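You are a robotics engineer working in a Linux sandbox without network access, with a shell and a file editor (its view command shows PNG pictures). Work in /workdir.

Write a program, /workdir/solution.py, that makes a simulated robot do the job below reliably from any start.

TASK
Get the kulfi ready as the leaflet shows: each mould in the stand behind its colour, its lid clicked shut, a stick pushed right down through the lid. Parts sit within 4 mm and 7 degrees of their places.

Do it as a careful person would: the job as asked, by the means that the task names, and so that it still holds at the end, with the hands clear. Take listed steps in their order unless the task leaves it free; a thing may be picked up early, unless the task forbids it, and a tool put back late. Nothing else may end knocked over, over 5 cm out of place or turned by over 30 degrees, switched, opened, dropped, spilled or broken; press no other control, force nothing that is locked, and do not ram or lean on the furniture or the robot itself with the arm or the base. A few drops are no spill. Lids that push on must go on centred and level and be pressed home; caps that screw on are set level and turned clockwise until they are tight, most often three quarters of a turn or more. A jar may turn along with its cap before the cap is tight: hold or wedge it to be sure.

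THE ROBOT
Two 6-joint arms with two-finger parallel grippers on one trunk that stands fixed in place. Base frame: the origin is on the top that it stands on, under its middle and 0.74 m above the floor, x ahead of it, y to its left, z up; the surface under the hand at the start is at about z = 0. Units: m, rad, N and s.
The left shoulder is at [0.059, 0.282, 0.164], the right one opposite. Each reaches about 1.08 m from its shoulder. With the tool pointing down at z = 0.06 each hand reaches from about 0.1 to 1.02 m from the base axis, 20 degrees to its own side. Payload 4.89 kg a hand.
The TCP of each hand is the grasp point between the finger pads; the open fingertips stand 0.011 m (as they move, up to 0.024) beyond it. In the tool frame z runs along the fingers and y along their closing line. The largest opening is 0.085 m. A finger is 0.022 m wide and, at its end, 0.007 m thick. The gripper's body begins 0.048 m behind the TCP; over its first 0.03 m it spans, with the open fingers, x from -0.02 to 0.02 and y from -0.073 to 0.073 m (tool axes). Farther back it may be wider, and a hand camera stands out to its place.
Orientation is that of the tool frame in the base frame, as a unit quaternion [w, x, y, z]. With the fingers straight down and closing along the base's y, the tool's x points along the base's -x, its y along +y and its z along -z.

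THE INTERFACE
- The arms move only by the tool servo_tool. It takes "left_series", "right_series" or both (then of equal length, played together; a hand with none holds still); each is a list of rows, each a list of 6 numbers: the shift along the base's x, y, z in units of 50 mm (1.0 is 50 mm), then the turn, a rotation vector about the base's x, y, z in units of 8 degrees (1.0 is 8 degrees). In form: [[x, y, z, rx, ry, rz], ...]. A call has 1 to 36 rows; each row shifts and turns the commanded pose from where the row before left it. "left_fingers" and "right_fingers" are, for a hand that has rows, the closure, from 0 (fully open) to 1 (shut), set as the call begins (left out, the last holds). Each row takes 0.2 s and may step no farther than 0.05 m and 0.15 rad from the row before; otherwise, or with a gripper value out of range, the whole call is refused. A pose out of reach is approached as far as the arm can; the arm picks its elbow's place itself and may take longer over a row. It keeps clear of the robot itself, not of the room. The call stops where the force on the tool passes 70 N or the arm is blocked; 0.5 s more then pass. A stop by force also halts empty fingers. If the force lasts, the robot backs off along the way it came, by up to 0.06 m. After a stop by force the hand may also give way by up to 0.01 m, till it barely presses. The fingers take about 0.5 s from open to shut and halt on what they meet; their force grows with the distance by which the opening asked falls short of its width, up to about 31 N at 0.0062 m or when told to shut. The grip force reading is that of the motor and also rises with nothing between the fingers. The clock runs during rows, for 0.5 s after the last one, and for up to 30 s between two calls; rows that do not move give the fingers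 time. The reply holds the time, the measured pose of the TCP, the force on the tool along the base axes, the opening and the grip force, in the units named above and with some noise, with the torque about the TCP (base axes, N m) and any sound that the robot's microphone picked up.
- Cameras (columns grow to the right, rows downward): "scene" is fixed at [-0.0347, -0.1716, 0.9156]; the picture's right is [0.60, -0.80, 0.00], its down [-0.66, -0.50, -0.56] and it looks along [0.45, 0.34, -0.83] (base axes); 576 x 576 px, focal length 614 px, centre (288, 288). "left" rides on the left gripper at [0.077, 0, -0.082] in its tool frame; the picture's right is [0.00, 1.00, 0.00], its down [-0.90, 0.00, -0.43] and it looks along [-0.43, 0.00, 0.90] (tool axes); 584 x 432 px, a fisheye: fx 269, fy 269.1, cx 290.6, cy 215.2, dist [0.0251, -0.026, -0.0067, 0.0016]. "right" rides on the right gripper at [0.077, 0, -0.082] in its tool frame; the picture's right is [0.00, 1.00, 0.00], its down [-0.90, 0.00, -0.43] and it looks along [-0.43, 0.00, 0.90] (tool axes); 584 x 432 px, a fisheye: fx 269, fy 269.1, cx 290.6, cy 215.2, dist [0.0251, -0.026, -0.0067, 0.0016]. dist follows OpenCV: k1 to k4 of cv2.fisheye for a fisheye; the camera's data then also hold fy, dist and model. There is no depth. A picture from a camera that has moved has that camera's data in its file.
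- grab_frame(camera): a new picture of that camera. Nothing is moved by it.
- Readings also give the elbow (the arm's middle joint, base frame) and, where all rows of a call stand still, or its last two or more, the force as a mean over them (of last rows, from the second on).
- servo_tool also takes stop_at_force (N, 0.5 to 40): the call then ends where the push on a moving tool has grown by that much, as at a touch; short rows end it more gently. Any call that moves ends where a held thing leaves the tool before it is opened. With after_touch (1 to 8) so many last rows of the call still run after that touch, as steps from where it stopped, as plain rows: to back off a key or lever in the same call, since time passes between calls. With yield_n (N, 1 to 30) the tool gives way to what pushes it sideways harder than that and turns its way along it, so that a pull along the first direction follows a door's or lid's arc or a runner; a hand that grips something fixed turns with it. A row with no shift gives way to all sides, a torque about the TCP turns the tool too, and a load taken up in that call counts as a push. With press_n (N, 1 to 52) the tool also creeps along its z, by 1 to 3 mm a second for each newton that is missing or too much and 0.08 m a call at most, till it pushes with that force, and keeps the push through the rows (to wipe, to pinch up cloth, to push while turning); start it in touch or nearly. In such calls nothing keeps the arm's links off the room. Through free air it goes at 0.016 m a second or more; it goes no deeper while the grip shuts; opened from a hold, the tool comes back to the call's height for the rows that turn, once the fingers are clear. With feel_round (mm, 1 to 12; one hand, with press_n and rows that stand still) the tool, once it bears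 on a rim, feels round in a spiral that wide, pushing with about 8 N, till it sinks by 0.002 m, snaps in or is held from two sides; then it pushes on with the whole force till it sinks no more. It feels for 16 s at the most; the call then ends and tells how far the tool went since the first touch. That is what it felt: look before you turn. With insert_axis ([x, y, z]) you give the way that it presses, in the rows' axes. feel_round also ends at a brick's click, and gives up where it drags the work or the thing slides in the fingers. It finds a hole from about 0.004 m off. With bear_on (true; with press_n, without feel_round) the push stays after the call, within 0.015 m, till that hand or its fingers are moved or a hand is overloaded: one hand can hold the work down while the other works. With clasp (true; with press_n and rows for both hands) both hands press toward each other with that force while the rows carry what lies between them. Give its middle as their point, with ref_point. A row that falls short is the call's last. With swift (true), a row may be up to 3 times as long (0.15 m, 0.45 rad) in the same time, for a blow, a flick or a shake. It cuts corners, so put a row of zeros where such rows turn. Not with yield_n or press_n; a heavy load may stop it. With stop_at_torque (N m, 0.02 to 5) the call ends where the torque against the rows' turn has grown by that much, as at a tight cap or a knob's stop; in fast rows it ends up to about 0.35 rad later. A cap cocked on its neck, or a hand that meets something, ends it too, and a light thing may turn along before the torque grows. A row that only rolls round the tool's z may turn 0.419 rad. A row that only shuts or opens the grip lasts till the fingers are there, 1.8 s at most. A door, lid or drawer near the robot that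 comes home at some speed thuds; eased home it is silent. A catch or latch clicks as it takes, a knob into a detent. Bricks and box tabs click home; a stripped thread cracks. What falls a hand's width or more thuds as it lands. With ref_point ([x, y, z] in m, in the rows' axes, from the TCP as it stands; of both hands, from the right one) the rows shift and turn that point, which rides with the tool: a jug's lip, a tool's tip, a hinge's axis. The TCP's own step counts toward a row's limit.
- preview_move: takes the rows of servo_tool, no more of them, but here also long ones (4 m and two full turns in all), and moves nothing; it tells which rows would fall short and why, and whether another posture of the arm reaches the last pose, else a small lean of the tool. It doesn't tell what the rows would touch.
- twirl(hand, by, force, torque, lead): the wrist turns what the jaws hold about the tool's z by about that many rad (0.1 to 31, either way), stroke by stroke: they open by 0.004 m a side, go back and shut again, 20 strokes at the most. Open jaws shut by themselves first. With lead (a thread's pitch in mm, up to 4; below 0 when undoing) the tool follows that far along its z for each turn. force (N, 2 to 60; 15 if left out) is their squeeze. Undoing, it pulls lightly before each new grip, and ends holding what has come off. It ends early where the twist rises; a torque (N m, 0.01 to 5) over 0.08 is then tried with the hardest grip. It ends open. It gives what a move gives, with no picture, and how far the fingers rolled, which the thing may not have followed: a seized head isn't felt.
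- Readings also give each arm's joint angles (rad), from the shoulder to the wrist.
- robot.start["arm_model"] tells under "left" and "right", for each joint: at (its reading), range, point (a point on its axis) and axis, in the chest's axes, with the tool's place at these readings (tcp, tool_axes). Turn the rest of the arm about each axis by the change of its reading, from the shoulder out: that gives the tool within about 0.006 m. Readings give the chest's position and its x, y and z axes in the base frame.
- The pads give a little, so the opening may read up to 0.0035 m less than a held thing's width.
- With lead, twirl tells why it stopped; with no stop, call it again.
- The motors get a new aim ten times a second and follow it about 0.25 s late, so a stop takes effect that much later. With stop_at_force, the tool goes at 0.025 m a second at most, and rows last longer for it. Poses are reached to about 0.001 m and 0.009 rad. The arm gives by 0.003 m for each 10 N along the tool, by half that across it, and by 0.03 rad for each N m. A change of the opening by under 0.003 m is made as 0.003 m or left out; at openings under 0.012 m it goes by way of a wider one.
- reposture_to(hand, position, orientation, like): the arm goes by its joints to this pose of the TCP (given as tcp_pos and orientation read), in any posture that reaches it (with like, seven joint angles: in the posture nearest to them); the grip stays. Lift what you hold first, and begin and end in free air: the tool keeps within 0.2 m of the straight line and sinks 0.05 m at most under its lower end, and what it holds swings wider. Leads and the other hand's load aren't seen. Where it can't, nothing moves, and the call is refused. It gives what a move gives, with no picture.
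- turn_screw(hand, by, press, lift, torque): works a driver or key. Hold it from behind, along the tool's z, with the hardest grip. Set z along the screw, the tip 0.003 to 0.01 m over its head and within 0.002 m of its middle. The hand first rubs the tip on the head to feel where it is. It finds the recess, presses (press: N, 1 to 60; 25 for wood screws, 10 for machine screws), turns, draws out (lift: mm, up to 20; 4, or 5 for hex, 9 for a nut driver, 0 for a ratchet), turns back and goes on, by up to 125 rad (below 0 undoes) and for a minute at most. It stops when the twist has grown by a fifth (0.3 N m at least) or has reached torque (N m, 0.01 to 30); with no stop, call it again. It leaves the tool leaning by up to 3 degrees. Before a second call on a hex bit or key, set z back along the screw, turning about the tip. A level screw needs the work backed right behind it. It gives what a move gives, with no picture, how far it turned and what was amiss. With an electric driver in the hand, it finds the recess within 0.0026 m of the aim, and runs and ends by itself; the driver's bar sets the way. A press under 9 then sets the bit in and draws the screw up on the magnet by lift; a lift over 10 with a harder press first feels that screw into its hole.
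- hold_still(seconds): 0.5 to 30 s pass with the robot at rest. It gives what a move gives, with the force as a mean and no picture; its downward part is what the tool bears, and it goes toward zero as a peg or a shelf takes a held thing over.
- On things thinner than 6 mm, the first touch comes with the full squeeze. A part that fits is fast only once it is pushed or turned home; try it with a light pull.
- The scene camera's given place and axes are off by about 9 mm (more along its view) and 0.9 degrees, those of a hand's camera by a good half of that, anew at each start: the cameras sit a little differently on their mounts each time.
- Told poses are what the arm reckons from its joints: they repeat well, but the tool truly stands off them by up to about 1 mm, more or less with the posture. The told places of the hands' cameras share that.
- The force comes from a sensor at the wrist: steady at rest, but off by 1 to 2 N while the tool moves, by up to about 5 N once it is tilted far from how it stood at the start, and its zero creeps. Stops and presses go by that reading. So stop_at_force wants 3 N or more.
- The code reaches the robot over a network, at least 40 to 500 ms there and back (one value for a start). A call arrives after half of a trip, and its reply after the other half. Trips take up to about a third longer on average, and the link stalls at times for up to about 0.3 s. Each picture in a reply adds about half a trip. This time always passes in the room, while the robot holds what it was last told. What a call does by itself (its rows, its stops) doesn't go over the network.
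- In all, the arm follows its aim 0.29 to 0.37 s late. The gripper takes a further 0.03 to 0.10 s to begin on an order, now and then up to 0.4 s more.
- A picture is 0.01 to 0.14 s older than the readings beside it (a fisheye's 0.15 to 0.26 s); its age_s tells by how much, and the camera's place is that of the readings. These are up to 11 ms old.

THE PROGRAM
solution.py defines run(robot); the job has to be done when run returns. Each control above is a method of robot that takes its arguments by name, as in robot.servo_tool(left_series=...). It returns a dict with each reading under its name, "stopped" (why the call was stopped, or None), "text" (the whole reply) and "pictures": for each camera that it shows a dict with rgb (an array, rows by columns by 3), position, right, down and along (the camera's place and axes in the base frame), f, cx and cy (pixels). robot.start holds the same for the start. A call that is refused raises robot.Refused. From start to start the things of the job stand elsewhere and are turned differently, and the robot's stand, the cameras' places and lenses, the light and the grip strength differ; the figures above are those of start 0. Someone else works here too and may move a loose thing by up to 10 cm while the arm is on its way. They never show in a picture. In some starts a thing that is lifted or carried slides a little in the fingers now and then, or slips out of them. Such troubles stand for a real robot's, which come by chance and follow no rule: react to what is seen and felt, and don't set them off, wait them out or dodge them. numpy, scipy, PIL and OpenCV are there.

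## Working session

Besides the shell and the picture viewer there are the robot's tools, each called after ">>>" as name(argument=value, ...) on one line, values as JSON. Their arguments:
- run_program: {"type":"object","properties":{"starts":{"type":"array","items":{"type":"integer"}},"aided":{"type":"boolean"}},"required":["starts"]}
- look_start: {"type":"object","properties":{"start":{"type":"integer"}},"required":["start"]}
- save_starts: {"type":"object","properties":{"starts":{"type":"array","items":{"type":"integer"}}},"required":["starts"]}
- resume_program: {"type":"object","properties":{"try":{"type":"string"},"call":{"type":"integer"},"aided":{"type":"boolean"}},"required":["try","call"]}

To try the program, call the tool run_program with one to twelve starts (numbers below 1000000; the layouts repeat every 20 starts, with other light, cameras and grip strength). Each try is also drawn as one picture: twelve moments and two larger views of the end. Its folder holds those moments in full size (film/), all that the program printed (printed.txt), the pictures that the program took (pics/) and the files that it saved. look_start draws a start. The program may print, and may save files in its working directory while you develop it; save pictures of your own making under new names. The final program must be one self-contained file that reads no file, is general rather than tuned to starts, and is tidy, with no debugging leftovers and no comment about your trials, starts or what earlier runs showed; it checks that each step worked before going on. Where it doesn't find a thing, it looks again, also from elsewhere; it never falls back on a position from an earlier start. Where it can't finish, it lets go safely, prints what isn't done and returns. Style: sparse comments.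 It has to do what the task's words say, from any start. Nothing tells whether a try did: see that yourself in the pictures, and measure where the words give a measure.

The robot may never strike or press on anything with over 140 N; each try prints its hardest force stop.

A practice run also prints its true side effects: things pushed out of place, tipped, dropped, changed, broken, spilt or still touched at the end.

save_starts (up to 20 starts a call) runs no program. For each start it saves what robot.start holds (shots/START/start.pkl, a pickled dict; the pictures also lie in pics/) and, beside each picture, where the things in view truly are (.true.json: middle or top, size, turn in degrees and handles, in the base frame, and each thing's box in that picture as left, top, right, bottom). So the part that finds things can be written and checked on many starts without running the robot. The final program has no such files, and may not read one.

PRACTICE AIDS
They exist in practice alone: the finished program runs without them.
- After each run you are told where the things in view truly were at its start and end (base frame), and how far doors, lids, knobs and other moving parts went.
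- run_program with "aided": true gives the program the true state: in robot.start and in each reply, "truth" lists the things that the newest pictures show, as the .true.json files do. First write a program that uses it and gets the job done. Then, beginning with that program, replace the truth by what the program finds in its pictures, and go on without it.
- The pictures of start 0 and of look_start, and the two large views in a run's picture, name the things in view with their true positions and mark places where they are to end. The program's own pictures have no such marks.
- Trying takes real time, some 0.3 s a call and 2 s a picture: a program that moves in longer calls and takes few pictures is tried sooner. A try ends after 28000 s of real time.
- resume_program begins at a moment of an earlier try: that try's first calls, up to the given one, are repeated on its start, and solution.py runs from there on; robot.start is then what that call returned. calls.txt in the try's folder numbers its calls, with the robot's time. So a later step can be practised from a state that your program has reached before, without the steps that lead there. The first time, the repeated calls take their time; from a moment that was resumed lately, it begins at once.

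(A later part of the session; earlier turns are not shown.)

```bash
open('src/40_room.py','w').write(s)
E
cat > src/50_job.py <<'E'


# ---------------------------------------------------------------- moving and looking

OVERVIEWS = np.array([(0.29, 0.13, 0.36), (0.33, 0.33, 0.36), (0.33, -0.08, 0.36)])
CALIBRATION_TOUR = [(0.02, 0, 0.27, 0), (0, -0.02, 0.16, -90), (0, 0.02, 0.16, 80), (0, 0, 0.11, 0),
                    (0.1, 0.05, 0.2, 25), (0.1, -0.05, 0.2, -25)]
SEARCH_CENTRES = np.array([(0.32, y, 0) for y in (-0.28, -0.05, 0.2, 0.45, 0.7)]
                          + [(0.14, 0.05, 0), (0.14, 0.72, 0), (0.52, 0.55, 0), (0.52, -0.22, 0)])
PARKED = (0.40, -0.27, 0.62)
WAY_OUT = 0.04 * AHEAD + 0.05 * UP


def ways(start, goal):
    """Ways up, across and down, the plain and low ones first; the last kind slants away from the robot's body."""
    lifts = (0, 0.015, 0.03, 0.05, 0.075, 0.1, 0.14, 0.2, -0.04, -0.08, -0.12, -0.16, -0.2)
    for slanted, lift, bulge in product((False, True), lifts, (0, 0.06, 0.12)):
        height = max(start.position[2], goal.position[2]) + lift - slanted * WAY_OUT[2]
        ends = [pose.at_height(max(pose.position[2], height)) for pose in (start, goal)]
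        inner = [end.moved(WAY_OUT) for end in ends] if slanted else ends
        middle = Pose.of((inner[0].coordinates() + inner[1].coordinates()) / 2)
        middle = middle.moved(bulge * unit(at_height(middle.position - ARM_BASE, 0.0)))
        yield [ends[0], inner[0], *[middle] * (bulge > 0), inner[1], ends[1]], slanted


class Scout:
    """Gets the hand about and keeps the picture of the room up to date."""

    def __init__(self, robot):
        self.robot, self.arm, self.room = robot, Arm(robot, "left"), Room()
        self.mount, self.gain = np.zeros(6), np.ones(3)
        self.held = None

    def look(self):
        picture = self.robot.grab_frame(camera="left")["pictures"]["left"]
        return View(picture, self.mount, self.gain, self.arm.measured, self.arm.width)

    def reachable(self, *goals):
        high = goals[0].at_height(max(goals[0].position[2], 0.26))
        return self.arm.can_follow(goals[1:], [self.arm.pose.moved(WAY_OUT), high.moved(WAY_OUT), goals[0]])

    def plan_way(self, goal, slot=None, margin=0.012):
        start, room, refusals = self.arm.pose, self.room, 0
        tight = min(room.shoulder_room([start, goal]), 0.006) - 0.003
        for way, slanted in ways(start, goal):
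            across = between(way[0], [way[0], *way], 0.015, 0.15)
            clearance = room.clearance(across, max(self.arm.gap, self.arm.width), self.held, slot=slot)
            if clearance > min(margin, 0.004 if slanted else 1) and room.shoulder_room(across) > tight:
                way = [pose for last, pose in pairwise([start, *way, goal])
                       if np.abs(pose.coordinates() - last.coordinates()).max() > 1e-4] or [goal]
                if self.arm.can_follow(way):
                    return way
                refusals += 1
                if refusals == 3 and not self.reachable(goal):
                    break
        return None

    def travel(self, goal, **options):
        way = self.plan_way(goal, **options)
        if way is None:
            raise Setback("no clear way")
        self.arm.move(way)

    def look_from(self, pose):
        self.travel(pose)
        return self.look()

    def views_round(self, centre, height):
        """Three pictures of a place, from as near above it as the arm can get, with the held part left out."""
        views = []
        for yaw in sorted((-90, 0, 90), key=lambda yaw: -yaw * self.arm.pose.coordinates()[6]):
            for share, z in ((0, height), (0, height + 0.05), (0.2, height + 0.03), (0.35, 0.25), (0.6, 0.3), (1, 0.36)):
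                pose = pointing_down(at_height(centre + share * (OVERVIEWS[0] - centre), z), yaw)
                if self.room.room_at(pose, self.arm.gap, held=self.held) > 0.013 and (way := self.plan_way(pose)):
                    self.arm.move(way)
                    views.append(self.look().without([self.held.carried(self.arm.measured)] if self.held else []))
                    break
        if len(views) < 2:
            raise Setback("no way to look round")
        return views

    def prepare(self):
        other = Arm(self.robot, "right")
        other.move([other.pose.at_height(0.42), pointing_down(PARKED)])
        self.arm.move([self.arm.pose.at_height(0.38), pointing_down(at_height(OVERVIEWS[0], 0.38))])
        for place in OVERVIEWS:
            overview = self.look_from(pointing_down(place))
            self.gain = white_balance(overview.picture["rgb"])
            overview.develop(self.gain)
            if views := self.calibrate(find_level_lids(overview)):
                break
        else:
            raise Setback("the lids can't be seen")
        overview.aim(self.mount)
        for place in (*OVERVIEWS[::-1], None):
            stand, moulds = fit_stand(overview, find_stand(overview)), find_standing_moulds(overview)
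            if stand.score > 0.45:
                break
            if place is None:
                raise Setback("the stand can't be seen")
            overview = self.look_from(pointing_down(place))
        lids = find_level_lids(views[0])
        sticks = find_standing_sticks([views[0], *views[-2:]], square(np.mean([lid.top for lid in lids], 0), 0.2))
        self.room.stand = stand
        self.room.furnish(moulds, lids, strongest(sticks, 0.02, len(SLOTS)))

    def calibrate(self, lids):
        """Looks at the lids from all round to learn how the camera sits; returns the views if they agree."""
        if len(lids) < 4:
            return None
        centre = at_height(np.median([lid.top for lid in lids], 0), 0.0)
        views = [self.look_from(pointing_down(centre + place[:3], place[3])) for place in CALIBRATION_TOUR]
        lids = find_level_lids(views[0])
        if len(lids) < 3:
            return None
        self.mount, support = calibrate(views, lids)
        return views if min(support) >= 2 else None

    def survey(self, centre, radius=0.2, height=0.2, kinds=SHAPES):
        """Finds anew what stands and lies round a place."""
        room = self.room
        views = self.views_round(centre, height)
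        over_stand = radius > 0.1 and apart(centre, room.stand.middle) < 0.14
        if over_stand:
            self.find_stand_again(views)
        for kind in kinds:
            old = [part for part in room.loose if part.kind == kind and np.abs(part.middle - centre)[:2].max() < radius]
            expected = old + [Part(kind, room.stand.place(slot, SEATED_RIM_Z), shape=ABOVE_PLATE)
                              for slot in SLOTS if kind in COLOURS and room.stage[slot] == EMPTY]
            masked = [view.without([part for part in room.in_stand() if part.kind == kind]) for view in views]
            found = find_parts(masked, square(centre, radius), kind, expected, room.can_rest)
            room.loose = found + [part for part in room.loose if (part not in old or not in_sight(masked, part))
                                  and all(new.distance(part.middle) > 0.003 for new in found)]
        if over_stand:
            self.check_slots(views)
        return views

    def find_stand_again(self, views):
        room = self.room
        filled = [slot for slot in SLOTS if room.stage[slot] > EMPTY]
        fits = [fit_stand(view.without(room.in_stand()), room.stand, filled) for view in views]
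        if max(stand.score for stand in fits) < 0.45:
            fits += [fit_stand(view, find_stand(view, room.stand.colours), filled) for view in views]
        best = max(fits, key=lambda stand: stand.score)
        if best.score > 0.4:
            room.stand = best

    def check_slots(self, views):
        """Sets a place of the stand back where the part that went in last is plainly missing."""
        room = self.room
        for slot in SLOTS:
            while room.stage[slot] in (MOULD_IN, LID_SHUT, DONE):
                index = (MOULD_IN, LID_SHUT, DONE).index(room.stage[slot])
                part = room.finished(slot)[index]
                hidden = not in_sight(views, part) or any(other.distance(part.top) < 0.03 for other in room.loose)
                if hidden or fit(views, part, level(0.001)).score > 0.5 * part.sure:
                    break
                room.stage[slot] = (EMPTY, MOULD_IN, LID_SHUT)[index]

    def search(self, kind):
        """Looks all over the table till a part of that kind turns up."""
        for centre in sorted(SEARCH_CENTRES, key=lambda centre: apart(centre, self.arm.pose.position)):
            self.survey(centre)
            if any(part.kind == kind for part in self.room.loose):
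                return True
        return False


# ---------------------------------------------------------------- picking up and putting down

class Picker(Scout):
    def __init__(self, robot):
        super().__init__(robot)
        self.well_held, self.misses = False, []

    def missed_near(self, position, rotation=None):
        return sum(np.linalg.norm(miss.position - position) < 0.04 if rotation is None else
                   np.linalg.norm(miss.position - position) < 0.015 and abs(miss.rotation[:, 1] @ rotation[:, 1]) > 0.8
                   for miss in self.misses)

    def plan_grasp(self, part, relay=True, most=300):
        def possible(grasp):
            pose = grasp_pose(grasp, grasp.part)
            return self.reachable(hover_over(pose, 0.05, 0.45), pose.moved(UP * 0.05), pose, pose.moved(UP * 0.06),
                                  pose.moved(UP * 0.06 + WAY_OUT))

        options = [(cost + 1.5 * self.missed_near(*grasp_pose(grasp, grasp.part)), grasp)
                   for cost, grasp in grasp_options(part, relay)]
        return cheapest(options, lambda g: self.room.room_at(grasp_pose(g, g.part), g.gap, ignore=part), possible, most)

    def fetch(self, kind):
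        """Picks up the handiest part of that kind."""
        parts = sorted((part for part in self.room.loose if part.kind == kind), key=lambda part: (
            self.missed_near(part.top), part.tilt > 1, apart(part.top, self.room.stand.middle)))
        for part in parts:
            if grasp := self.plan_grasp(part):
                break
        else:
            self.survey(parts[0].middle)
            raise Setback(f"no {kind} can be gripped")
        views = []
        if not part.is_level or part.tilt > 90:
            views, old = self.survey(part.middle, 0.09, part.floor + 0.11, [kind]), part
            near = [part for part in self.room.loose if part.kind == kind and apart(part.middle, old.middle) < 0.03]
            part = min(near, key=lambda part: apart(part.middle, old.middle), default=None)
            grasp = part and self.plan_grasp(part)
            if not grasp:
                self.misses.append(Pose(old.top, DOWN))
                raise Setback(f"the {kind} doesn't lie as it seemed to")
        self.room.loose[self.room.loose.index(part)] = grasp.part
        self.pick(grasp, views)

    def refit(self, views, part, spread):
        """The part as the newest pictures show it."""
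        seen = fit(views, part, level(spread)) if part.is_level else fit_freely(views, part, 0.001)
        self.room.loose.remove(part)
        if rate(views[-1:], part.kind, seen.top[None], seen.axis, shape=seen.shape)[0] < 0.8 * part.sure:
            raise Setback(f"the {part.kind} isn't where it was")
        self.room.loose.append(seen)
        return seen

    def pick(self, grasp, views):
        arm, part, kind = self.arm, grasp.part, grasp.part.kind
        pose = grasp_pose(grasp, part)
        clear = max(part.surface()[:, 2].max() + 0.04 - pose.position[2], 0.03)
        hovers = [hover_over(pose, clear, 0.45)]
        if kind == "stick" and part.is_level:
            hover = pose.moved(UP * (clear - 0.008))
            hovers = [hover.twisted(np.copysign(1.0, -hover.coordinates()[6])), hover]
        arm.gap = grasp.gap
        self.misses.append(pose)
        views = views + [self.look_from(hover) for hover in hovers]
        part = self.refit(views, part, 0.003)
        pose = grasp_pose(grasp, part)
        self.travel(pose.moved(UP * (clear - 0.008)), margin=0.003)
        touched = self.lower_fingers(pose, kind)
        part = self.refit([*views, self.look()], part, 0.001)
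        pose = grasp_pose(grasp, part)
        if not touched and np.linalg.norm(pose.position - arm.measured.position) > 0.0012:
            self.lower_fingers(pose, kind)
        arm.fingers(0.0)
        if abs(arm.width - grasp.width) > 0.002 + 0.08 * grasp.width:
            raise Setback(f"the fingers didn't shut on the {kind}")
        self.room.loose.remove(part)
        self.misses.pop()
        held = part.relative(arm.measured)
        axis = held.axis if abs(held.axis[1]) > 0.7 else unit(held.axis * [1, 0, 1])
        self.held = Part(kind, (held.top - held.axis * grasp.depth) * [1, 0, 1] + axis * grasp.depth, axis)
        self.well_held = grasp.depth == GRIPS[kind].depth and (kind != "lid" or part.tilt < 0.1)
        arm.move([arm.pose.moved(UP * (0.04 if kind == "stick" else 0.02))], 0.012)

    def lower_fingers(self, pose, kind):
        """Brings the open fingers round a part; returns whether they came down on what it lies on."""
        if not self.arm.feel(pose, 5):
            return False
        if self.arm.measured.position[2] - pose.position[2] > 0.003 + 0.3 * SHAPES[kind].top_radius:
            raise Setback("something is in the fingers' way")
        self.arm.move([self.arm.pose.at_height(self.arm.measured.position[2] + 0.0007)])
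        return True

    def check_grip(self):
        if self.arm.width < min(self.held.shape.foot_radius, 0.01) - 0.0005:
            raise Setback(f"the {self.held.kind} has slipped out")

    def release(self, height):
        self.arm.fingers(min(self.arm.width + 0.014, OPEN))
        self.held = None
        self.arm.move([self.arm.pose.moved(UP * height)], 0.02)

    def rests(self):
        """The held part at rest on a board, as upright as can be, each with a cost and the hand's pose."""
        held, axis = self.held, DOWN @ self.held.axis
        for tilt, side in product(REST_TILTS[held.kind], (0, np.pi)):
            rotation = turn(swing(axis, tipped(tilt, np.arctan2(axis[1], axis[0]) + side))) @ DOWN
            if slant(rotation) > MOST_SLANT + 5 or (side and tilt % 180 == 0):
                continue
            for spot, yaw in product(self.room.spots, np.radians(range(0, 360, 30))):
                turned = turn(UP * yaw) @ rotation
                part = resting(held.kind, spot, turned @ held.axis)
                pose = off_the_floor(Pose(part.top - turned @ held.top, turned), part, self.arm.width, OPEN)
                crowd = min([0.08] + [thing.distance(part.middle) for thing in (self.room.holder, *self.room.loose) if thing])
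                rank = REST_TILTS[held.kind].index(tilt)
                yield 10 * rank + awkwardness(pose) + 3 * apart(spot, self.arm.pose.position) - 30 * crowd, (part, pose)

    def put_down(self):
        """Sets the held part down where it can be gripped better."""
        def possible(rest):
            part, pose = rest
            return (self.reachable(pose.moved(UP * 0.06 + WAY_OUT), pose.moved(UP * 0.06), pose)
                    and self.plan_grasp(part, part.tilt > 100, 8))

        gap = min(self.arm.width + 0.014, OPEN)
        rest = cheapest(self.rests(), lambda r: self.room.room_at(r[1], gap, held=self.held), possible, 80)
        if rest is None:
            raise Setback(f"there's nowhere to put the {self.held.kind} down")
        part, pose = rest
        self.travel(pose.moved(UP * 0.02), margin=0.005)
        self.check_grip()
        self.arm.feel(pose.moved(-UP * 0.006), 4, 0.002)
        self.room.loose.append(part)
        self.release(0.06)


# ---------------------------------------------------------------- the job

STICK_RISE = 0.02
GOALS = {**dict.fromkeys(COLOURS, (SEATED_RIM_Z, 0.06, 0.0)), "lid": (SHUT_LID_Z, 0.035, 0.7),
         "stick": (SUNK_STICK_Z + STICK_RISE, SHUT_LID_Z + STICK.length + 0.035 - SUNK_STICK_Z - STICK_RISE, 0.0)}
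PATIENCE = 12
LEFT_UNDONE = ("no mould", "no lid", "its lid isn't shut", "no stick", "its stick isn't right down")


class Job(Picker):
    def __init__(self, robot):
        super().__init__(robot)
        self.failures, self.patience = Counter(), dict.fromkeys(SHAPES, PATIENCE)

    def holding(self, top, rotation):
        """The hand's pose that puts the top of the held part there, upright, with the least turn from that rotation."""
        rotation = turn(swing(rotation @ self.held.axis, UP)) @ rotation
        return Pose(top - rotation @ self.held.top, rotation)

    def plan_placing(self, slot):
        """The poses for a look at the place and for letting the held part go there; None if there are none."""
        z, height, share = GOALS[self.held.kind]
        top, gap = self.room.stand.place(slot, z), self.arm.width + 0.014
        upright = self.holding(top, DOWN).rotation
        if slant(upright) > MOST_SLANT + 8:
            return None
        poses = [self.holding(top, turn(UP * np.radians(yaw)) @ upright) for yaw in range(0, 360, 15)]
        pose = cheapest([(awkwardness(p), p) for p in poses],
                        lambda p: min(self.room.room_at(p, gap, slot=slot),
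                                      self.room.clearance([hover_over(p, height, share)], gap, self.held) - 0.008),
                        lambda p: self.reachable(hover_over(p, height, share), p.moved(UP * height), p))
        return pose and (hover_over(pose, height, share), pose)

    def slide(self, view):
        """The held part as the view shows it, if it has plainly moved in the fingers."""
        x, y, z = view.pose.rotation.T
        part = self.held.carried(view.pose)
        if part.kind == "lid":
            part.kind = "outline"
        seen = fit([view], part, [x * 0.002, z * 0.002], [y * 0.07, x * 0.04], 0.006)
        shift = np.abs(view.project(seen.surface()) - view.project(part.surface())).mean()
        before = rate([view], part.kind, part.top[None], part.axis, shape=part.shape)[0]
        return seen if shift > 1.8 and seen.score > (1.25 if part.kind == "outline" else 1.08) * before else None

    def seat_mould(self, slot, view, pose):
        room = self.room
        if seen := self.slide(view):
            self.held = seen.relative(view.pose)
        filled = [s for s in SLOTS if room.stage[s] > EMPTY]
        stand = fit_stand(view.without([self.held.carried(view.pose), *room.in_stand()]), room.stand, filled)
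        if stand.score > 0.35:
            room.stand = stand
        elif not self.failures[slot]:
            raise Setback("the stand isn't where it was")
        pose = self.holding(room.stand.place(slot, SEATED_RIM_Z), pose.rotation)
        self.travel(pose.moved(UP * 0.046), margin=0.003)
        self.arm.feel(pose.moved(-UP * 0.008), 5)
        self.check_grip()
        if self.held.carried(self.arm.measured).top[2] > SEATED_RIM_Z + 0.008:
            self.well_held = False
            raise Setback("the mould doesn't go into the stand")
        room.stage[slot] = MOULD_IN
        self.release(0.045)
        view = self.look_from(hover_over(pose, 0.055 if slant(pose.rotation) < 35 else 0.1, 0.45))
        seen = fit([view], room.finished(slot)[0], level(0.002))
        if seen.score < 0.35 or apart(seen.top, room.stand.place(slot, 0)) > 0.004:
            room.stage[slot] = EMPTY
            raise Setback("the mould doesn't stand in its place")

    def set_lid(self, slot, view, pose):
        room, arm = self.room, self.arm
        if self.slide(view):
            self.well_held = False
            return
        view = view.without([self.held.carried(view.pose)])
        mould = fit([view], room.finished(slot)[0], level(0.002))
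        if mould.score < 0.35:
            raise Setback("the mould isn't where it was")
        pose = self.holding(at_height(rim_middle(view, mould.top), SHUT_LID_Z), pose.rotation)
        self.travel(pose.moved(UP * 0.015), margin=0.001)
        arm.snapped = False
        if touched := arm.feel(pose.moved(UP * 0.005), 3, 0.0012):
            arm.feel_round(0.004, 12)
        else:
            touched = arm.feel(pose.moved(-UP * 0.006), 6)
        self.check_grip()
        if not arm.snapped and (not touched or self.held.carried(arm.measured).top[2] > SHUT_LID_Z + 0.005):
            self.well_held = False
            raise Setback("the lid doesn't go over the rim")
        if not arm.snapped:
            arm.push(26)
        room.stage[slot] = LID_SHUT if arm.snapped else LID_ON
        self.release(0.035)

    def point_at(self, slot, z, height):
        """Brings the shut fingertips that high over a place; returns the pose in which they would be at z."""
        top = self.room.stand.place(slot, z)
        rotations = [turn(UP * np.radians(yaw)) @ DOWN for yaw in range(0, 360, 15)]
        poses = [Pose(top - rotation[:, 2] * fingertip(0.0), rotation) for rotation in rotations]
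        pose = cheapest([(awkwardness(p), p) for p in poses], lambda p: self.room.room_at(p, 0.0, slot=slot),
                        lambda p: self.reachable(p.moved(UP * height), p))
        if pose is None:
            raise Setback("no way to press")
        self.arm.gap = 0.0
        self.travel(pose.moved(UP * height), margin=0.003)
        return pose

    def press_lid(self, slot):
        arm, pose = self.arm, self.point_at(slot, SHUT_LID_Z, 0.02)
        arm.snapped, lowest = False, np.inf
        if arm.feel(pose.moved(-UP * 0.006), 5) and arm.measured.position[2] < pose.position[2] + 0.012:
            for force in (32, 44, 56):
                if not arm.snapped:
                    lowest = arm.push(force)
        shut = arm.snapped or lowest < pose.position[2] + 0.0015
        self.room.stage[slot] = LID_SHUT if shut else MOULD_IN
        if not shut:
            raise Setback("the lid doesn't click shut")
        arm.move([pose.moved(UP * 0.02)])

    def sight_foot(self, view, z):
        """Where the held stick's foot shows, given its height."""
        ray = stick_end(view, self.held.carried(view.pose))
        if ray is None:
            raise Setback("the stick's foot can't be seen")
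        return view.meet(ray, z)

    def correct_stick(self, foot, pose):
        """Takes it that the stick has turned about the pads and slid along itself till its foot is there."""
        pads = UP * (fingertip(0.005) - GRIPS["stick"].from_tip)
        pinch = self.held.top - self.held.axis * ((self.held.top - pads) @ self.held.axis)
        axis = unit(pose.position + pose.rotation @ pinch - foot)
        self.held = Part("stick", foot + axis * STICK.length, axis).relative(pose)

    def probe(self, point, reach):
        """Lowers the stick's foot on to a point of a lid; returns where it shows and how much too low it got."""
        arm = self.arm
        pose = self.holding(point + UP * STICK.length, arm.pose.rotation)
        arm.move([arm.pose.at_height(max(arm.pose.position[2], pose.position[2] + 0.01)), pose.moved(UP * reach)], 0.01)
        touched = arm.feel(pose.moved(-UP * reach), 4, 0.002)
        self.check_grip()
        return self.sight_foot(self.look(), SHUT_LID_Z), pose.position[2] - arm.measured.position[2], touched

    def set_stick(self, slot, view, pose):
        room, arm = self.room, self.arm
        stick = self.held.carried(view.pose)
        lid = fit([view.without([stick])], room.finished(slot)[1], level(0.002))
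        hole = lid_hole(view, lid.top)
        if lid.score < 0.4 or hole is None:
            raise Setback("the lid isn't where it was")
        self.correct_stick(self.sight_foot(view, stick.foot[2]), view.pose)
        # a touch beside the hole tells just how far the stick stands out of the fingers
        for side in (0.01, -0.01, 0.013):
            foot, _, touched = self.probe(hole + side * view.pose.rotation[:, 1], 0.018)
            if touched:
                self.correct_stick(foot, arm.measured)
                if 0.006 < apart(foot, hole) < 0.022:
                    break
        else:
            raise Setback("the stick doesn't meet the lid")
        for miss in (0, 0, 0.002, -0.002, 0.0035, -0.0035):
            foot, sunk, _ = self.probe(hole + miss * unit(at_height(view.eye - hole, 0.0)), 0.008)
            if sunk > 0.002 and apart(foot, hole) < 0.007:
                break
            if sunk < 0.002:
                self.correct_stick(foot, arm.measured)
        else:
            raise Setback("the stick doesn't find the hole")
        above_lid = GOALS["stick"][0] - STICK.length - SHUT_LID_Z
        arm.feel(arm.pose.moved(UP * (above_lid + sunk)), 30)
        room.stage[slot] = STICK_IN
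        self.release(0.08)

    def press_stick(self, slot):
        arm, pose = self.arm, self.point_at(slot, SUNK_STICK_Z, 0.068)
        if not arm.feel(pose.moved(-UP * 0.008), 30 + 5 * min(self.failures[slot], 2)):
            self.room.stage[slot] = LID_SHUT
            raise Setback("there is no stick to press")
        if arm.measured.position[2] > pose.position[2] + 0.003:
            raise Setback("the stick isn't right down")
        self.room.stage[slot] = DONE
        arm.move([pose.moved(UP * 0.02)])

    def next_slots(self):
        """The places to work on, best first: all moulds come before the lids, and these before the sticks."""
        room = self.room
        slots = [slot for slot in SLOTS if room.stage[slot] < DONE and self.patience[room.wanted(slot)] > 0]
        step = min(((room.stage[slot] + 1) // 2 for slot in slots), default=0)
        return sorted((slot for slot in slots if (room.stage[slot] + 1) // 2 == step), key=lambda slot: (
            self.held is not None and room.wanted(slot) != self.held.kind,
            -self.patience[room.wanted(slot)], self.failures[slot], -room.stage[slot],
            room.stand.colours.index(slot[0]) != 1))

    def advance(self, slots):
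        """Takes the next step at one of the places; returns whether that brought the job on."""
        room, slot = self.room, slots[0]
        kind, before = room.wanted(slot), sum(room.stage.values())
        self.slot = slot
        if not self.held and room.stage[slot] in (LID_ON, STICK_IN):
            (self.press_lid if kind == "lid" else self.press_stick)(slot)
            return True
        if not self.held:
            if not any(part.kind == kind for part in room.loose) and not self.search(kind):
                self.patience[kind] -= PATIENCE // 2
                return False
            self.fetch(kind)
        for self.slot in slots:
            if (self.well_held and room.wanted(self.slot) == self.held.kind and room.stage[self.slot] not in (LID_ON, STICK_IN)
                    and (poses := self.plan_placing(self.slot))):
                view = self.look_from(poses[0])
                self.check_grip()
                {"lid": self.set_lid, "stick": self.set_stick}.get(kind, self.seat_mould)(self.slot, view, poses[1])
                break
        else:
            self.put_down()
        return sum(room.stage.values()) > before

    def back_off(self):
        """Frees the hand after a setback and finds out whether it still holds its part."""
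        arm = self.arm
        if self.held:
            arm.fingers(0.0)
            if arm.width < min(self.held.shape.foot_radius, 0.01) - 0.0005:
                self.held = None
        if not self.held:
            arm.fingers(min(arm.width + 0.014, OPEN))
        if arm.pose.position[2] < 0.2:
            arm.play(between(arm.pose, [arm.pose.moved(UP * 0.05)], 0.015, 0.1))
        arm.pose = arm.measured

    def work(self):
        self.prepare()
        checked, trouble = False, False
        for _ in range(20 * len(SLOTS)):
            slots = self.next_slots()
            if checked and not slots:
                break
            kind = self.room.wanted(slots[0]) if slots else "stick"
            try:
                if trouble:
                    trouble = False
                    self.back_off()
                    self.survey(self.arm.pose.position)
                elif not slots:
                    self.survey(self.room.stand.middle, height=0.24, kinds=())
                    checked = True
                elif self.advance(slots):
                    self.patience[kind], self.failures[self.slot], checked = PATIENCE, 0, False
                else:
                    self.patience[kind] -= 1
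            except Setback as why:
                print("setback:", why)
                self.patience[kind] -= 1
                self.failures[self.slot] += 1
                trouble = True

    def leave(self):
        """Puts down what the hand still holds and takes the hand clear."""
        for step in (self.back_off, self.put_down, lambda: self.travel(pointing_down(OVERVIEWS[0]))):
            try:
                if self.held or step != self.put_down:
                    step()
            except Setback as why:
                print("setback:", why)


def run(robot):
    job = Job(robot)
    try:
        job.work()
    except Setback as why:
        print("can't go on:", why)
    job.leave()
    undone = [f"{colour} place {row + 1}: {LEFT_UNDONE[stage]}" for (colour, row), stage in job.room.stage.items() if stage < DONE]
    print("not done: " + "; ".join(undone) if undone else "all six are ready")
E
python3 - <<'E'
s=open('/workdir/src/20_vision.py').read()
s=s.replace('''def level(size):''','''def in_sight(views, part):
    return sum(view.sample(view.free, part.surface()).mean() > 0.6 for view in views) >= 2


def square(centre, radius):
    return np.array([centre[:2] - radius, centre[:2] + radius])


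def level(size):''')
open('/workdir/src/20_vision.py','w').write(s)
s=open('/workdir/src/50_job.py').read()
s=s.replace("self.failures, self.patience = Counter(), dict.fromkeys(SHAPES, PATIENCE)","self.slot, self.failures, self.patience = None, Counter(), dict.fromkeys(SHAPES, PATIENCE)")
open('/workdir/src/50_job.py','w').write(s)
s=open('/workdir/src/90_dev.py').read()
s=s.replace("if isinstance(v, Grasp): return 'G[%s %.0f %.3f]' % (np.round(v.closing, 2), np.degrees(v.lean), v.gap)","if isinstance(v, Grasp): return 'G[%s lean%.0f d%.0f gap%.0f]' % (_f(grasp_pose(v, v.part)), np.degrees(np.arccos(-v.part.axis @ v.rotation[:, 2]*0.99999)), v.depth*1e3, v.gap*1e3)")
s=s.replace("return '%s[%s tilt%.1f s%.2f]' % (v.kind, _f(v.top), v.tilt if v.axis[2] > -0.5 else 180 - v.tilt, v.score)","return '%s[%s %s s%.2f]' % (v.kind, _f(v.top), 'L' if v.is_level and v.tilt < 1 else 't%.0f/%.0f' % (v.tilt, np.degrees(np.arctan2(v.axis[1], v.axis[0]))), v.score)")
s=s.replace("'fit_stick', 'lid_hole', 'stick_end', 'find_stand', 'find_lids',","'fit_freely', 'lid_hole', 'stick_end', 'find_stand', 'find_level_lids', 'find_parts',")
s=s.replace("_trace(globals(), _n, 2)","_trace(globals(), _n, 0 if _n == 'find_parts' else 2)")
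s=s.replace("for _n in [n for n in vars(Job) if not n.startswith('_') and n not in ('look', 'way', 'plan_way', 'reachable', 'travel', 'look_from', 'holding', 'work', 'refit')]: _trace(Job, _n, 0, True)",
"for _n in ('prepare', 'survey', 'search', 'check_slots', 'fetch', 'pick', 'put_down', 'seat_mould', 'set_lid', 'press_lid', 'set_stick', 'press_stick', 'back_off', 'leave'): _trace(Job, _n, 0, True)\nfor _n in ('plan_grasp', 'plan_placing', 'slide'): _trace(Job, _n, 1)\n_trace(Job, 'probe', 0, True)")
s=s.replace("if n == 'preview_move' and 'left hand would fall short' in d: _log('      preview', str(d['left hand would fall short'])[:150])","if n == 'preview_move' and 'left hand would fall short' in d: _log('      preview', len(k['left_series']), str(d['left hand would fall short'])[:150])")
s=s.replace("gap=self.arm.gap, room=_plain(vars(self.room)))","gap=self.arm.gap, well=self.well_held, room=_plain(vars(self.room)))")
s=s.replace("for _n in ('pick', 'recover', 'seat_mould', 'shut_lid', 'sink_stick', 'survey'): _keep(_n)","for _n in ('advance', 'survey'): _keep(_n)")
s=s.replace("    vars(self.room).update(_rich(st['room']))","    vars(self.room).update(_rich(st['room'])); self.well_held = st['well']")
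s=s.replace("if isinstance(o, Part): return ('Part', o.kind, o.top, o.axis, o.score)","if isinstance(o, Part): return ('Part', o.kind, o.top, o.axis, o.score, tuple(o.shape))")
s=s.replace("    if isinstance(o, tuple) and o and isinstance(o[0], str) and o[0] in","    if isinstance(o, tuple) and o and isinstance(o[0], str) and o[0] == 'Part': return Part(*o[1:5], Shape(*o[5]))\n    if isinstance(o, tuple) and o and isinstance(o[0], str) and o[0] in")
s=s.replace("_prepare0 = Job.prepare","""_adv0 = Job.advance
def _adv(self, slots):
    _log('== ADVANCE call', _state['n'], slots[0], ''.join(str(x) for x in self.room.stage.values()), 'held', _f(self.held), list(self.patience.values()))
    try: return _adv0(self, slots)
    except Setback as e: _log('!!!', e); raise
Job.advance = _adv
_prepare0 = Job.prepare""")
open('/workdir/src/90_dev.py','w').write(s)
E
cd /workdir; mv dev/extra.py dev/extra_dropdata.py; ./build.sh; python3 -m pyflakes solution.py 2>&1 | head
```

```text
1755 solution.py
python3.13: No module named pyflakes
```

```bash
cd /workdir && ls && cat build.sh && wc -l src/*.py && cat src/10_model.py
```

```text
build.sh
dev
pics
runs
shots
solution.py
src
start0
#!/bin/sh
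cd /workdir
if [ "$1" = final ]; then cat src/[1-8]*.py > solution.py; else cat src/[1-9]*.py > solution.py; fi
python3 -c "import ast;ast.parse(open('/workdir/solution.py').read())" && wc -l solution.py
  241 src/10_model.py
  551 src/20_vision.py
  104 src/30_arm.py
  176 src/40_room.py
  578 src/50_job.py
  105 src/90_dev.py
 1755 total
"""Kulfi job: moulds into the stand, lids clicked shut, sticks pushed down. The left arm works by its hand camera."""
import re
from collections import Counter, namedtuple
from itertools import combinations, pairwise, permutations, product

import cv2
import numpy as np
from scipy import ndimage
from scipy.optimize import least_squares
from scipy.spatial.transform import Rotation

Shape = namedtuple("Shape", "top_radius foot_radius length lip")
MOULD = Shape(0.021, 0.015, 0.074, 0.0015)
ABOVE_PLATE = Shape(0.021, 0.018, 0.038, 0.0015)
LID = Shape(0.0238, 0.0238, 0.0126, 0.0003)
STICK = Shape(0.0025, 0.0025, 0.110, 0.0)
COLOURS = ("green", "orange", "pink")
SHAPES = {"green": MOULD, "orange": MOULD, "pink": MOULD, "lid": LID, "stick": STICK}

# how far from its top a part is gripped, how far from the fingertips, and how high they stay over the floor
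Grip = namedtuple("Grip", "depth from_tip margin")
GRIPS = {**dict.fromkeys(COLOURS, Grip(0.004, 0.022, 0.002)), "lid": Grip(0.0063, 0.009, 0.0012),
         "stick": Grip(0.012, 0.024, 0.0005)}

BOARD_Z, PLATE_Z, HOLDER_Z = 0.009, 0.044, 0.034
SEATED_RIM_Z, SHUT_LID_Z, SUNK_STICK_Z = 0.082, 0.085, 0.138
LID_Z, LID_HOLE_DEPTH = 0.022, 0.0015
PLATE_HALF = np.array([0.118, 0.080])
COLUMNS, ROWS, HOLE_RADIUS = (-0.075, 0.0, 0.075), (0.045, -0.027), 0.019
LABEL_ROW, LABEL_HALF = -0.065, np.array([0.034, 0.009])

SLOTS = list(product(COLOURS, range(len(ROWS))))
EMPTY, MOULD_IN, LID_ON, LID_SHUT, STICK_IN, DONE = range(6)
LEAFLET_SLOPE, LEAFLET_TOP, LEAFLET_HALF, WALL_X, WALL_Y = 0.56, 0.29, 0.25, 0.68, -0.45

SURE = {**dict.fromkeys(COLOURS, 0.45), "lid": 0.55, "stick": 0.33}
REST_TILTS = {**dict.fromkeys(COLOURS, (0, 85.4, 180)), "lid": (0, 90, 180), "stick": (90, 55)}

AHEAD, UP = np.array([1.0, 0.0, 0.0]), np.array([0.0, 0.0, 1.0])
DOWN = np.diag([-1.0, 1.0, -1.0])
OPEN, STIFFNESS, MOST_SLANT = 0.085, 2900, 62
ARM_BASE, WRIST_OFFSET, WRIST_LENGTH = np.array([0.06, 0.42, 0.0]), 0.137, 0.242
SHOULDER_Z, HOUSING = 0.164, Shape(0.06, 0.06, 0.215, 0.0)
SHOULDER = np.array([[radius * np.sin(angle), -out, SHOULDER_Z - radius * np.cos(angle)]
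                     for radius, end in ((0.088, 0.185), (0.06, 0.215))
                     for angle in np.linspace(-1.2, 1.2, 11) for out in np.linspace(0.085, end, 8)])
CAMERA = np.array([0.077, 0.0, -0.082])
WORK_AREA = np.array([[0.04, -0.42], [0.62, 0.72]])


def unit(v):
    return v / (np.linalg.norm(v, axis=-1, keepdims=True) + 1e-12)


def turn(rotvec):
    return Rotation.from_rotvec(rotvec).as_matrix()


def swing(a, b):
    """The rotation vector of the shortest turn from direction a to direction b."""
    normal = np.cross(a, b)
    return unit(normal) * np.arctan2(np.linalg.norm(normal), a @ b)


def heading(angle):
    return np.stack([np.cos(angle), np.sin(angle), np.zeros_like(angle)], -1)


def at_height(point, z):
    return np.array([point[0], point[1], z])


def apart(a, b):
    return float(np.hypot(a[0] - b[0], a[1] - b[1]))


def ramp(value, low, high):
    return np.clip((value - low) / (high - low), 0, 1)


def grid(low, high, step, z):
    x, y = np.meshgrid(np.arange(low[0], high[0], step), np.arange(low[1], high[1], step), indexing="ij")
    return np.stack([x, y, np.full_like(x, z)], -1)


class Setback(Exception):
    """A step didn't go as planned."""


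class Pose(namedtuple("Pose", "position rotation")):
    def moved(self, shift):
        return Pose(self.position + shift, self.rotation)

    def at_height(self, z):
        return Pose(at_height(self.position, z), self.rotation)

    def twisted(self, angle):
        return Pose(self.position, turn(UP * angle) @ self.rotation)

    def arm_plane(self):
        """The angle of the arm's first joint."""
        x, y, _ = self.position - WRIST_LENGTH * self.rotation[:, 2] - ARM_BASE
        return np.arctan2(y, x) + np.arcsin(min(WRIST_OFFSET / np.hypot(x, y), 1))

    def coordinates(self):
        """Position, lean and twist; the twist is counted so that the wrist's last joint never wraps round."""
        lean, plane = swing(-UP, self.rotation[:, 2]), self.arm_plane()
        upright = turn(-lean) @ self.rotation @ DOWN
        twist = (np.arctan2(upright[1, 0], upright[0, 0]) - plane + np.pi) % (2 * np.pi) - np.pi + plane
        return np.r_[self.position, lean, twist]

    @staticmethod
    def of(coordinates):
        return Pose(coordinates[:3], turn(coordinates[3:6]) @ turn(UP * coordinates[6]) @ DOWN)


def pointing_down(position, yaw=0.0):
    return Pose(np.array(position, float), turn(UP * np.radians(yaw)) @ DOWN)


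class Part:
    """A mould, lid or stick: the middle of its top and its axis from foot to top."""

    def __init__(self, kind, top, axis=UP, score=0.0, shape=None):
        self.kind, self.shape, self.score = kind, shape or SHAPES[kind], score
        self.top, self.axis = np.array(top, float), unit(np.array(axis, float))

    @property
    def foot(self):
        return self.top - self.axis * self.shape.length

    @property
    def middle(self):
        return self.top - self.axis * self.shape.length / 2

    @property
    def tilt(self):
        return float(np.degrees(np.arccos(np.clip(self.axis[2], -1, 1))))

    @property
    def is_level(self):
        return abs(self.axis[2]) > 1 - 1e-8

    @property
    def sure(self):
        """The score from which it counts as seen; a lid on its edge shows no dark hole."""
        return SURE[self.kind] - 0.1 * (self.kind == "lid" and abs(self.axis[2]) < 0.5)

    @property
    def floor(self):
        return float(self.surface(24)[:, 2].min())

    def moved(self, shift):
        return Part(self.kind, self.top + shift, self.axis, self.score, self.shape)

    def flipped(self):
        return Part(self.kind, self.foot, -self.axis, self.score)

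    def carried(self, pose):
        return Part(self.kind, pose.position + pose.rotation @ self.top, pose.rotation @ self.axis, self.score)

    def relative(self, pose):
        return Part(self.kind, (self.top - pose.position) @ pose.rotation, self.axis @ pose.rotation, self.score)

    def distance(self, points):
        offset = points - self.foot
        along = offset @ self.axis
        across = np.sqrt(np.maximum((offset ** 2).sum(-1) - along ** 2, 0))
        top, foot, length, _ = self.shape
        side = across - np.interp(along, [0, length], [foot, top])
        end = np.abs(along - length / 2) - length / 2
        return np.hypot(np.maximum(side, 0), np.maximum(end, 0)) + np.minimum(np.maximum(side, end), 0)

    def surface(self, count=12):
        side = unit(np.cross(self.axis, [0.6, 0.7, 0.39]))
        angle = np.linspace(0, 2 * np.pi, count, endpoint=False)[:, None]
        ring = np.cos(angle) * side + np.sin(angle) * np.cross(self.axis, side)
        top, foot, length, _ = self.shape
        levels = np.linspace(0, 1, int(length / 0.02) + 2)
        return np.concatenate([self.foot + self.axis * length * s + ring * (foot + (top - foot) * s) for s in levels])


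def resting(kind, spot, axis):
    """A part with that axis that rests on the floor with its middle over the spot."""
    part = Part(kind, spot, axis)
    return part.moved(spot - at_height(part.middle, part.floor))


def tipped(tilt, bearing):
    return heading(bearing) * np.sin(np.radians(tilt)) + UP * np.cos(np.radians(tilt))


class Box:
    def __init__(self, x, y, yaw, half, height):
        self.pose, self.half, self.height = np.array([x, y, yaw]), np.array(half), height

    @property
    def middle(self):
        return at_height(self.pose, self.height)

    def distance(self, points):
        local = (points - at_height(self.pose, 0.0)) @ turn(UP * self.pose[2])
        excess = np.abs(local) - [*self.half, self.height]
        return np.linalg.norm(np.maximum(excess, 0), axis=-1) + np.minimum(excess.max(-1), 0)


class Stand(Box):
    """The stand, with the colours of its labels along its own x."""

    def __init__(self, pose, colours, score=0.0):
        super().__init__(*pose, PLATE_HALF, PLATE_Z)
        self.colours, self.score = tuple(colours), score

    def place(self, slot, z):
        colour, row = slot
        local = np.array([[COLUMNS[self.colours.index(colour)], ROWS[row]]])
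        return at_height(on_plate(self.pose[None], local)[0, 0], z)


def on_plate(poses, local):
    c, s = np.cos(poses[:, 2:]), np.sin(poses[:, 2:])
    x = poses[:, :1] + c * local[:, 0] - s * local[:, 1]
    y = poses[:, 1:2] + s * local[:, 0] + c * local[:, 1]
    return np.stack([x, y, np.full_like(x, PLATE_Z)], -1)


def fingertip(gap):
    """How far the fingertips stand beyond the TCP; the fingers swing on 57 mm links."""
    return np.sqrt(0.0572 ** 2 - (gap / 2 - 0.0055) ** 2) - 0.0329


def finger_blocks(gap):
    """Corner pairs of blocks in the tool frame that cover one finger and half of the palm."""
    inner, tip = gap / 2, fingertip(gap)
    return np.array([
        [[-0.011, inner, tip - 0.038], [0.011, inner + 0.0075, tip]],
        [[-0.009, inner, tip - 0.040], [0.009, inner + 0.014, tip - 0.012]],
        [[-0.018, inner - 0.002, tip - 0.056], [0.018, inner + 0.028, tip - 0.036]],
        [[-0.020, inner / 2, -0.060], [0.020, max(inner + 0.031, 0.048), tip - 0.054]],
        [[-0.020, 0.0, -0.095], [0.020, max(inner + 0.031, 0.066), -0.050]],
    ])
```

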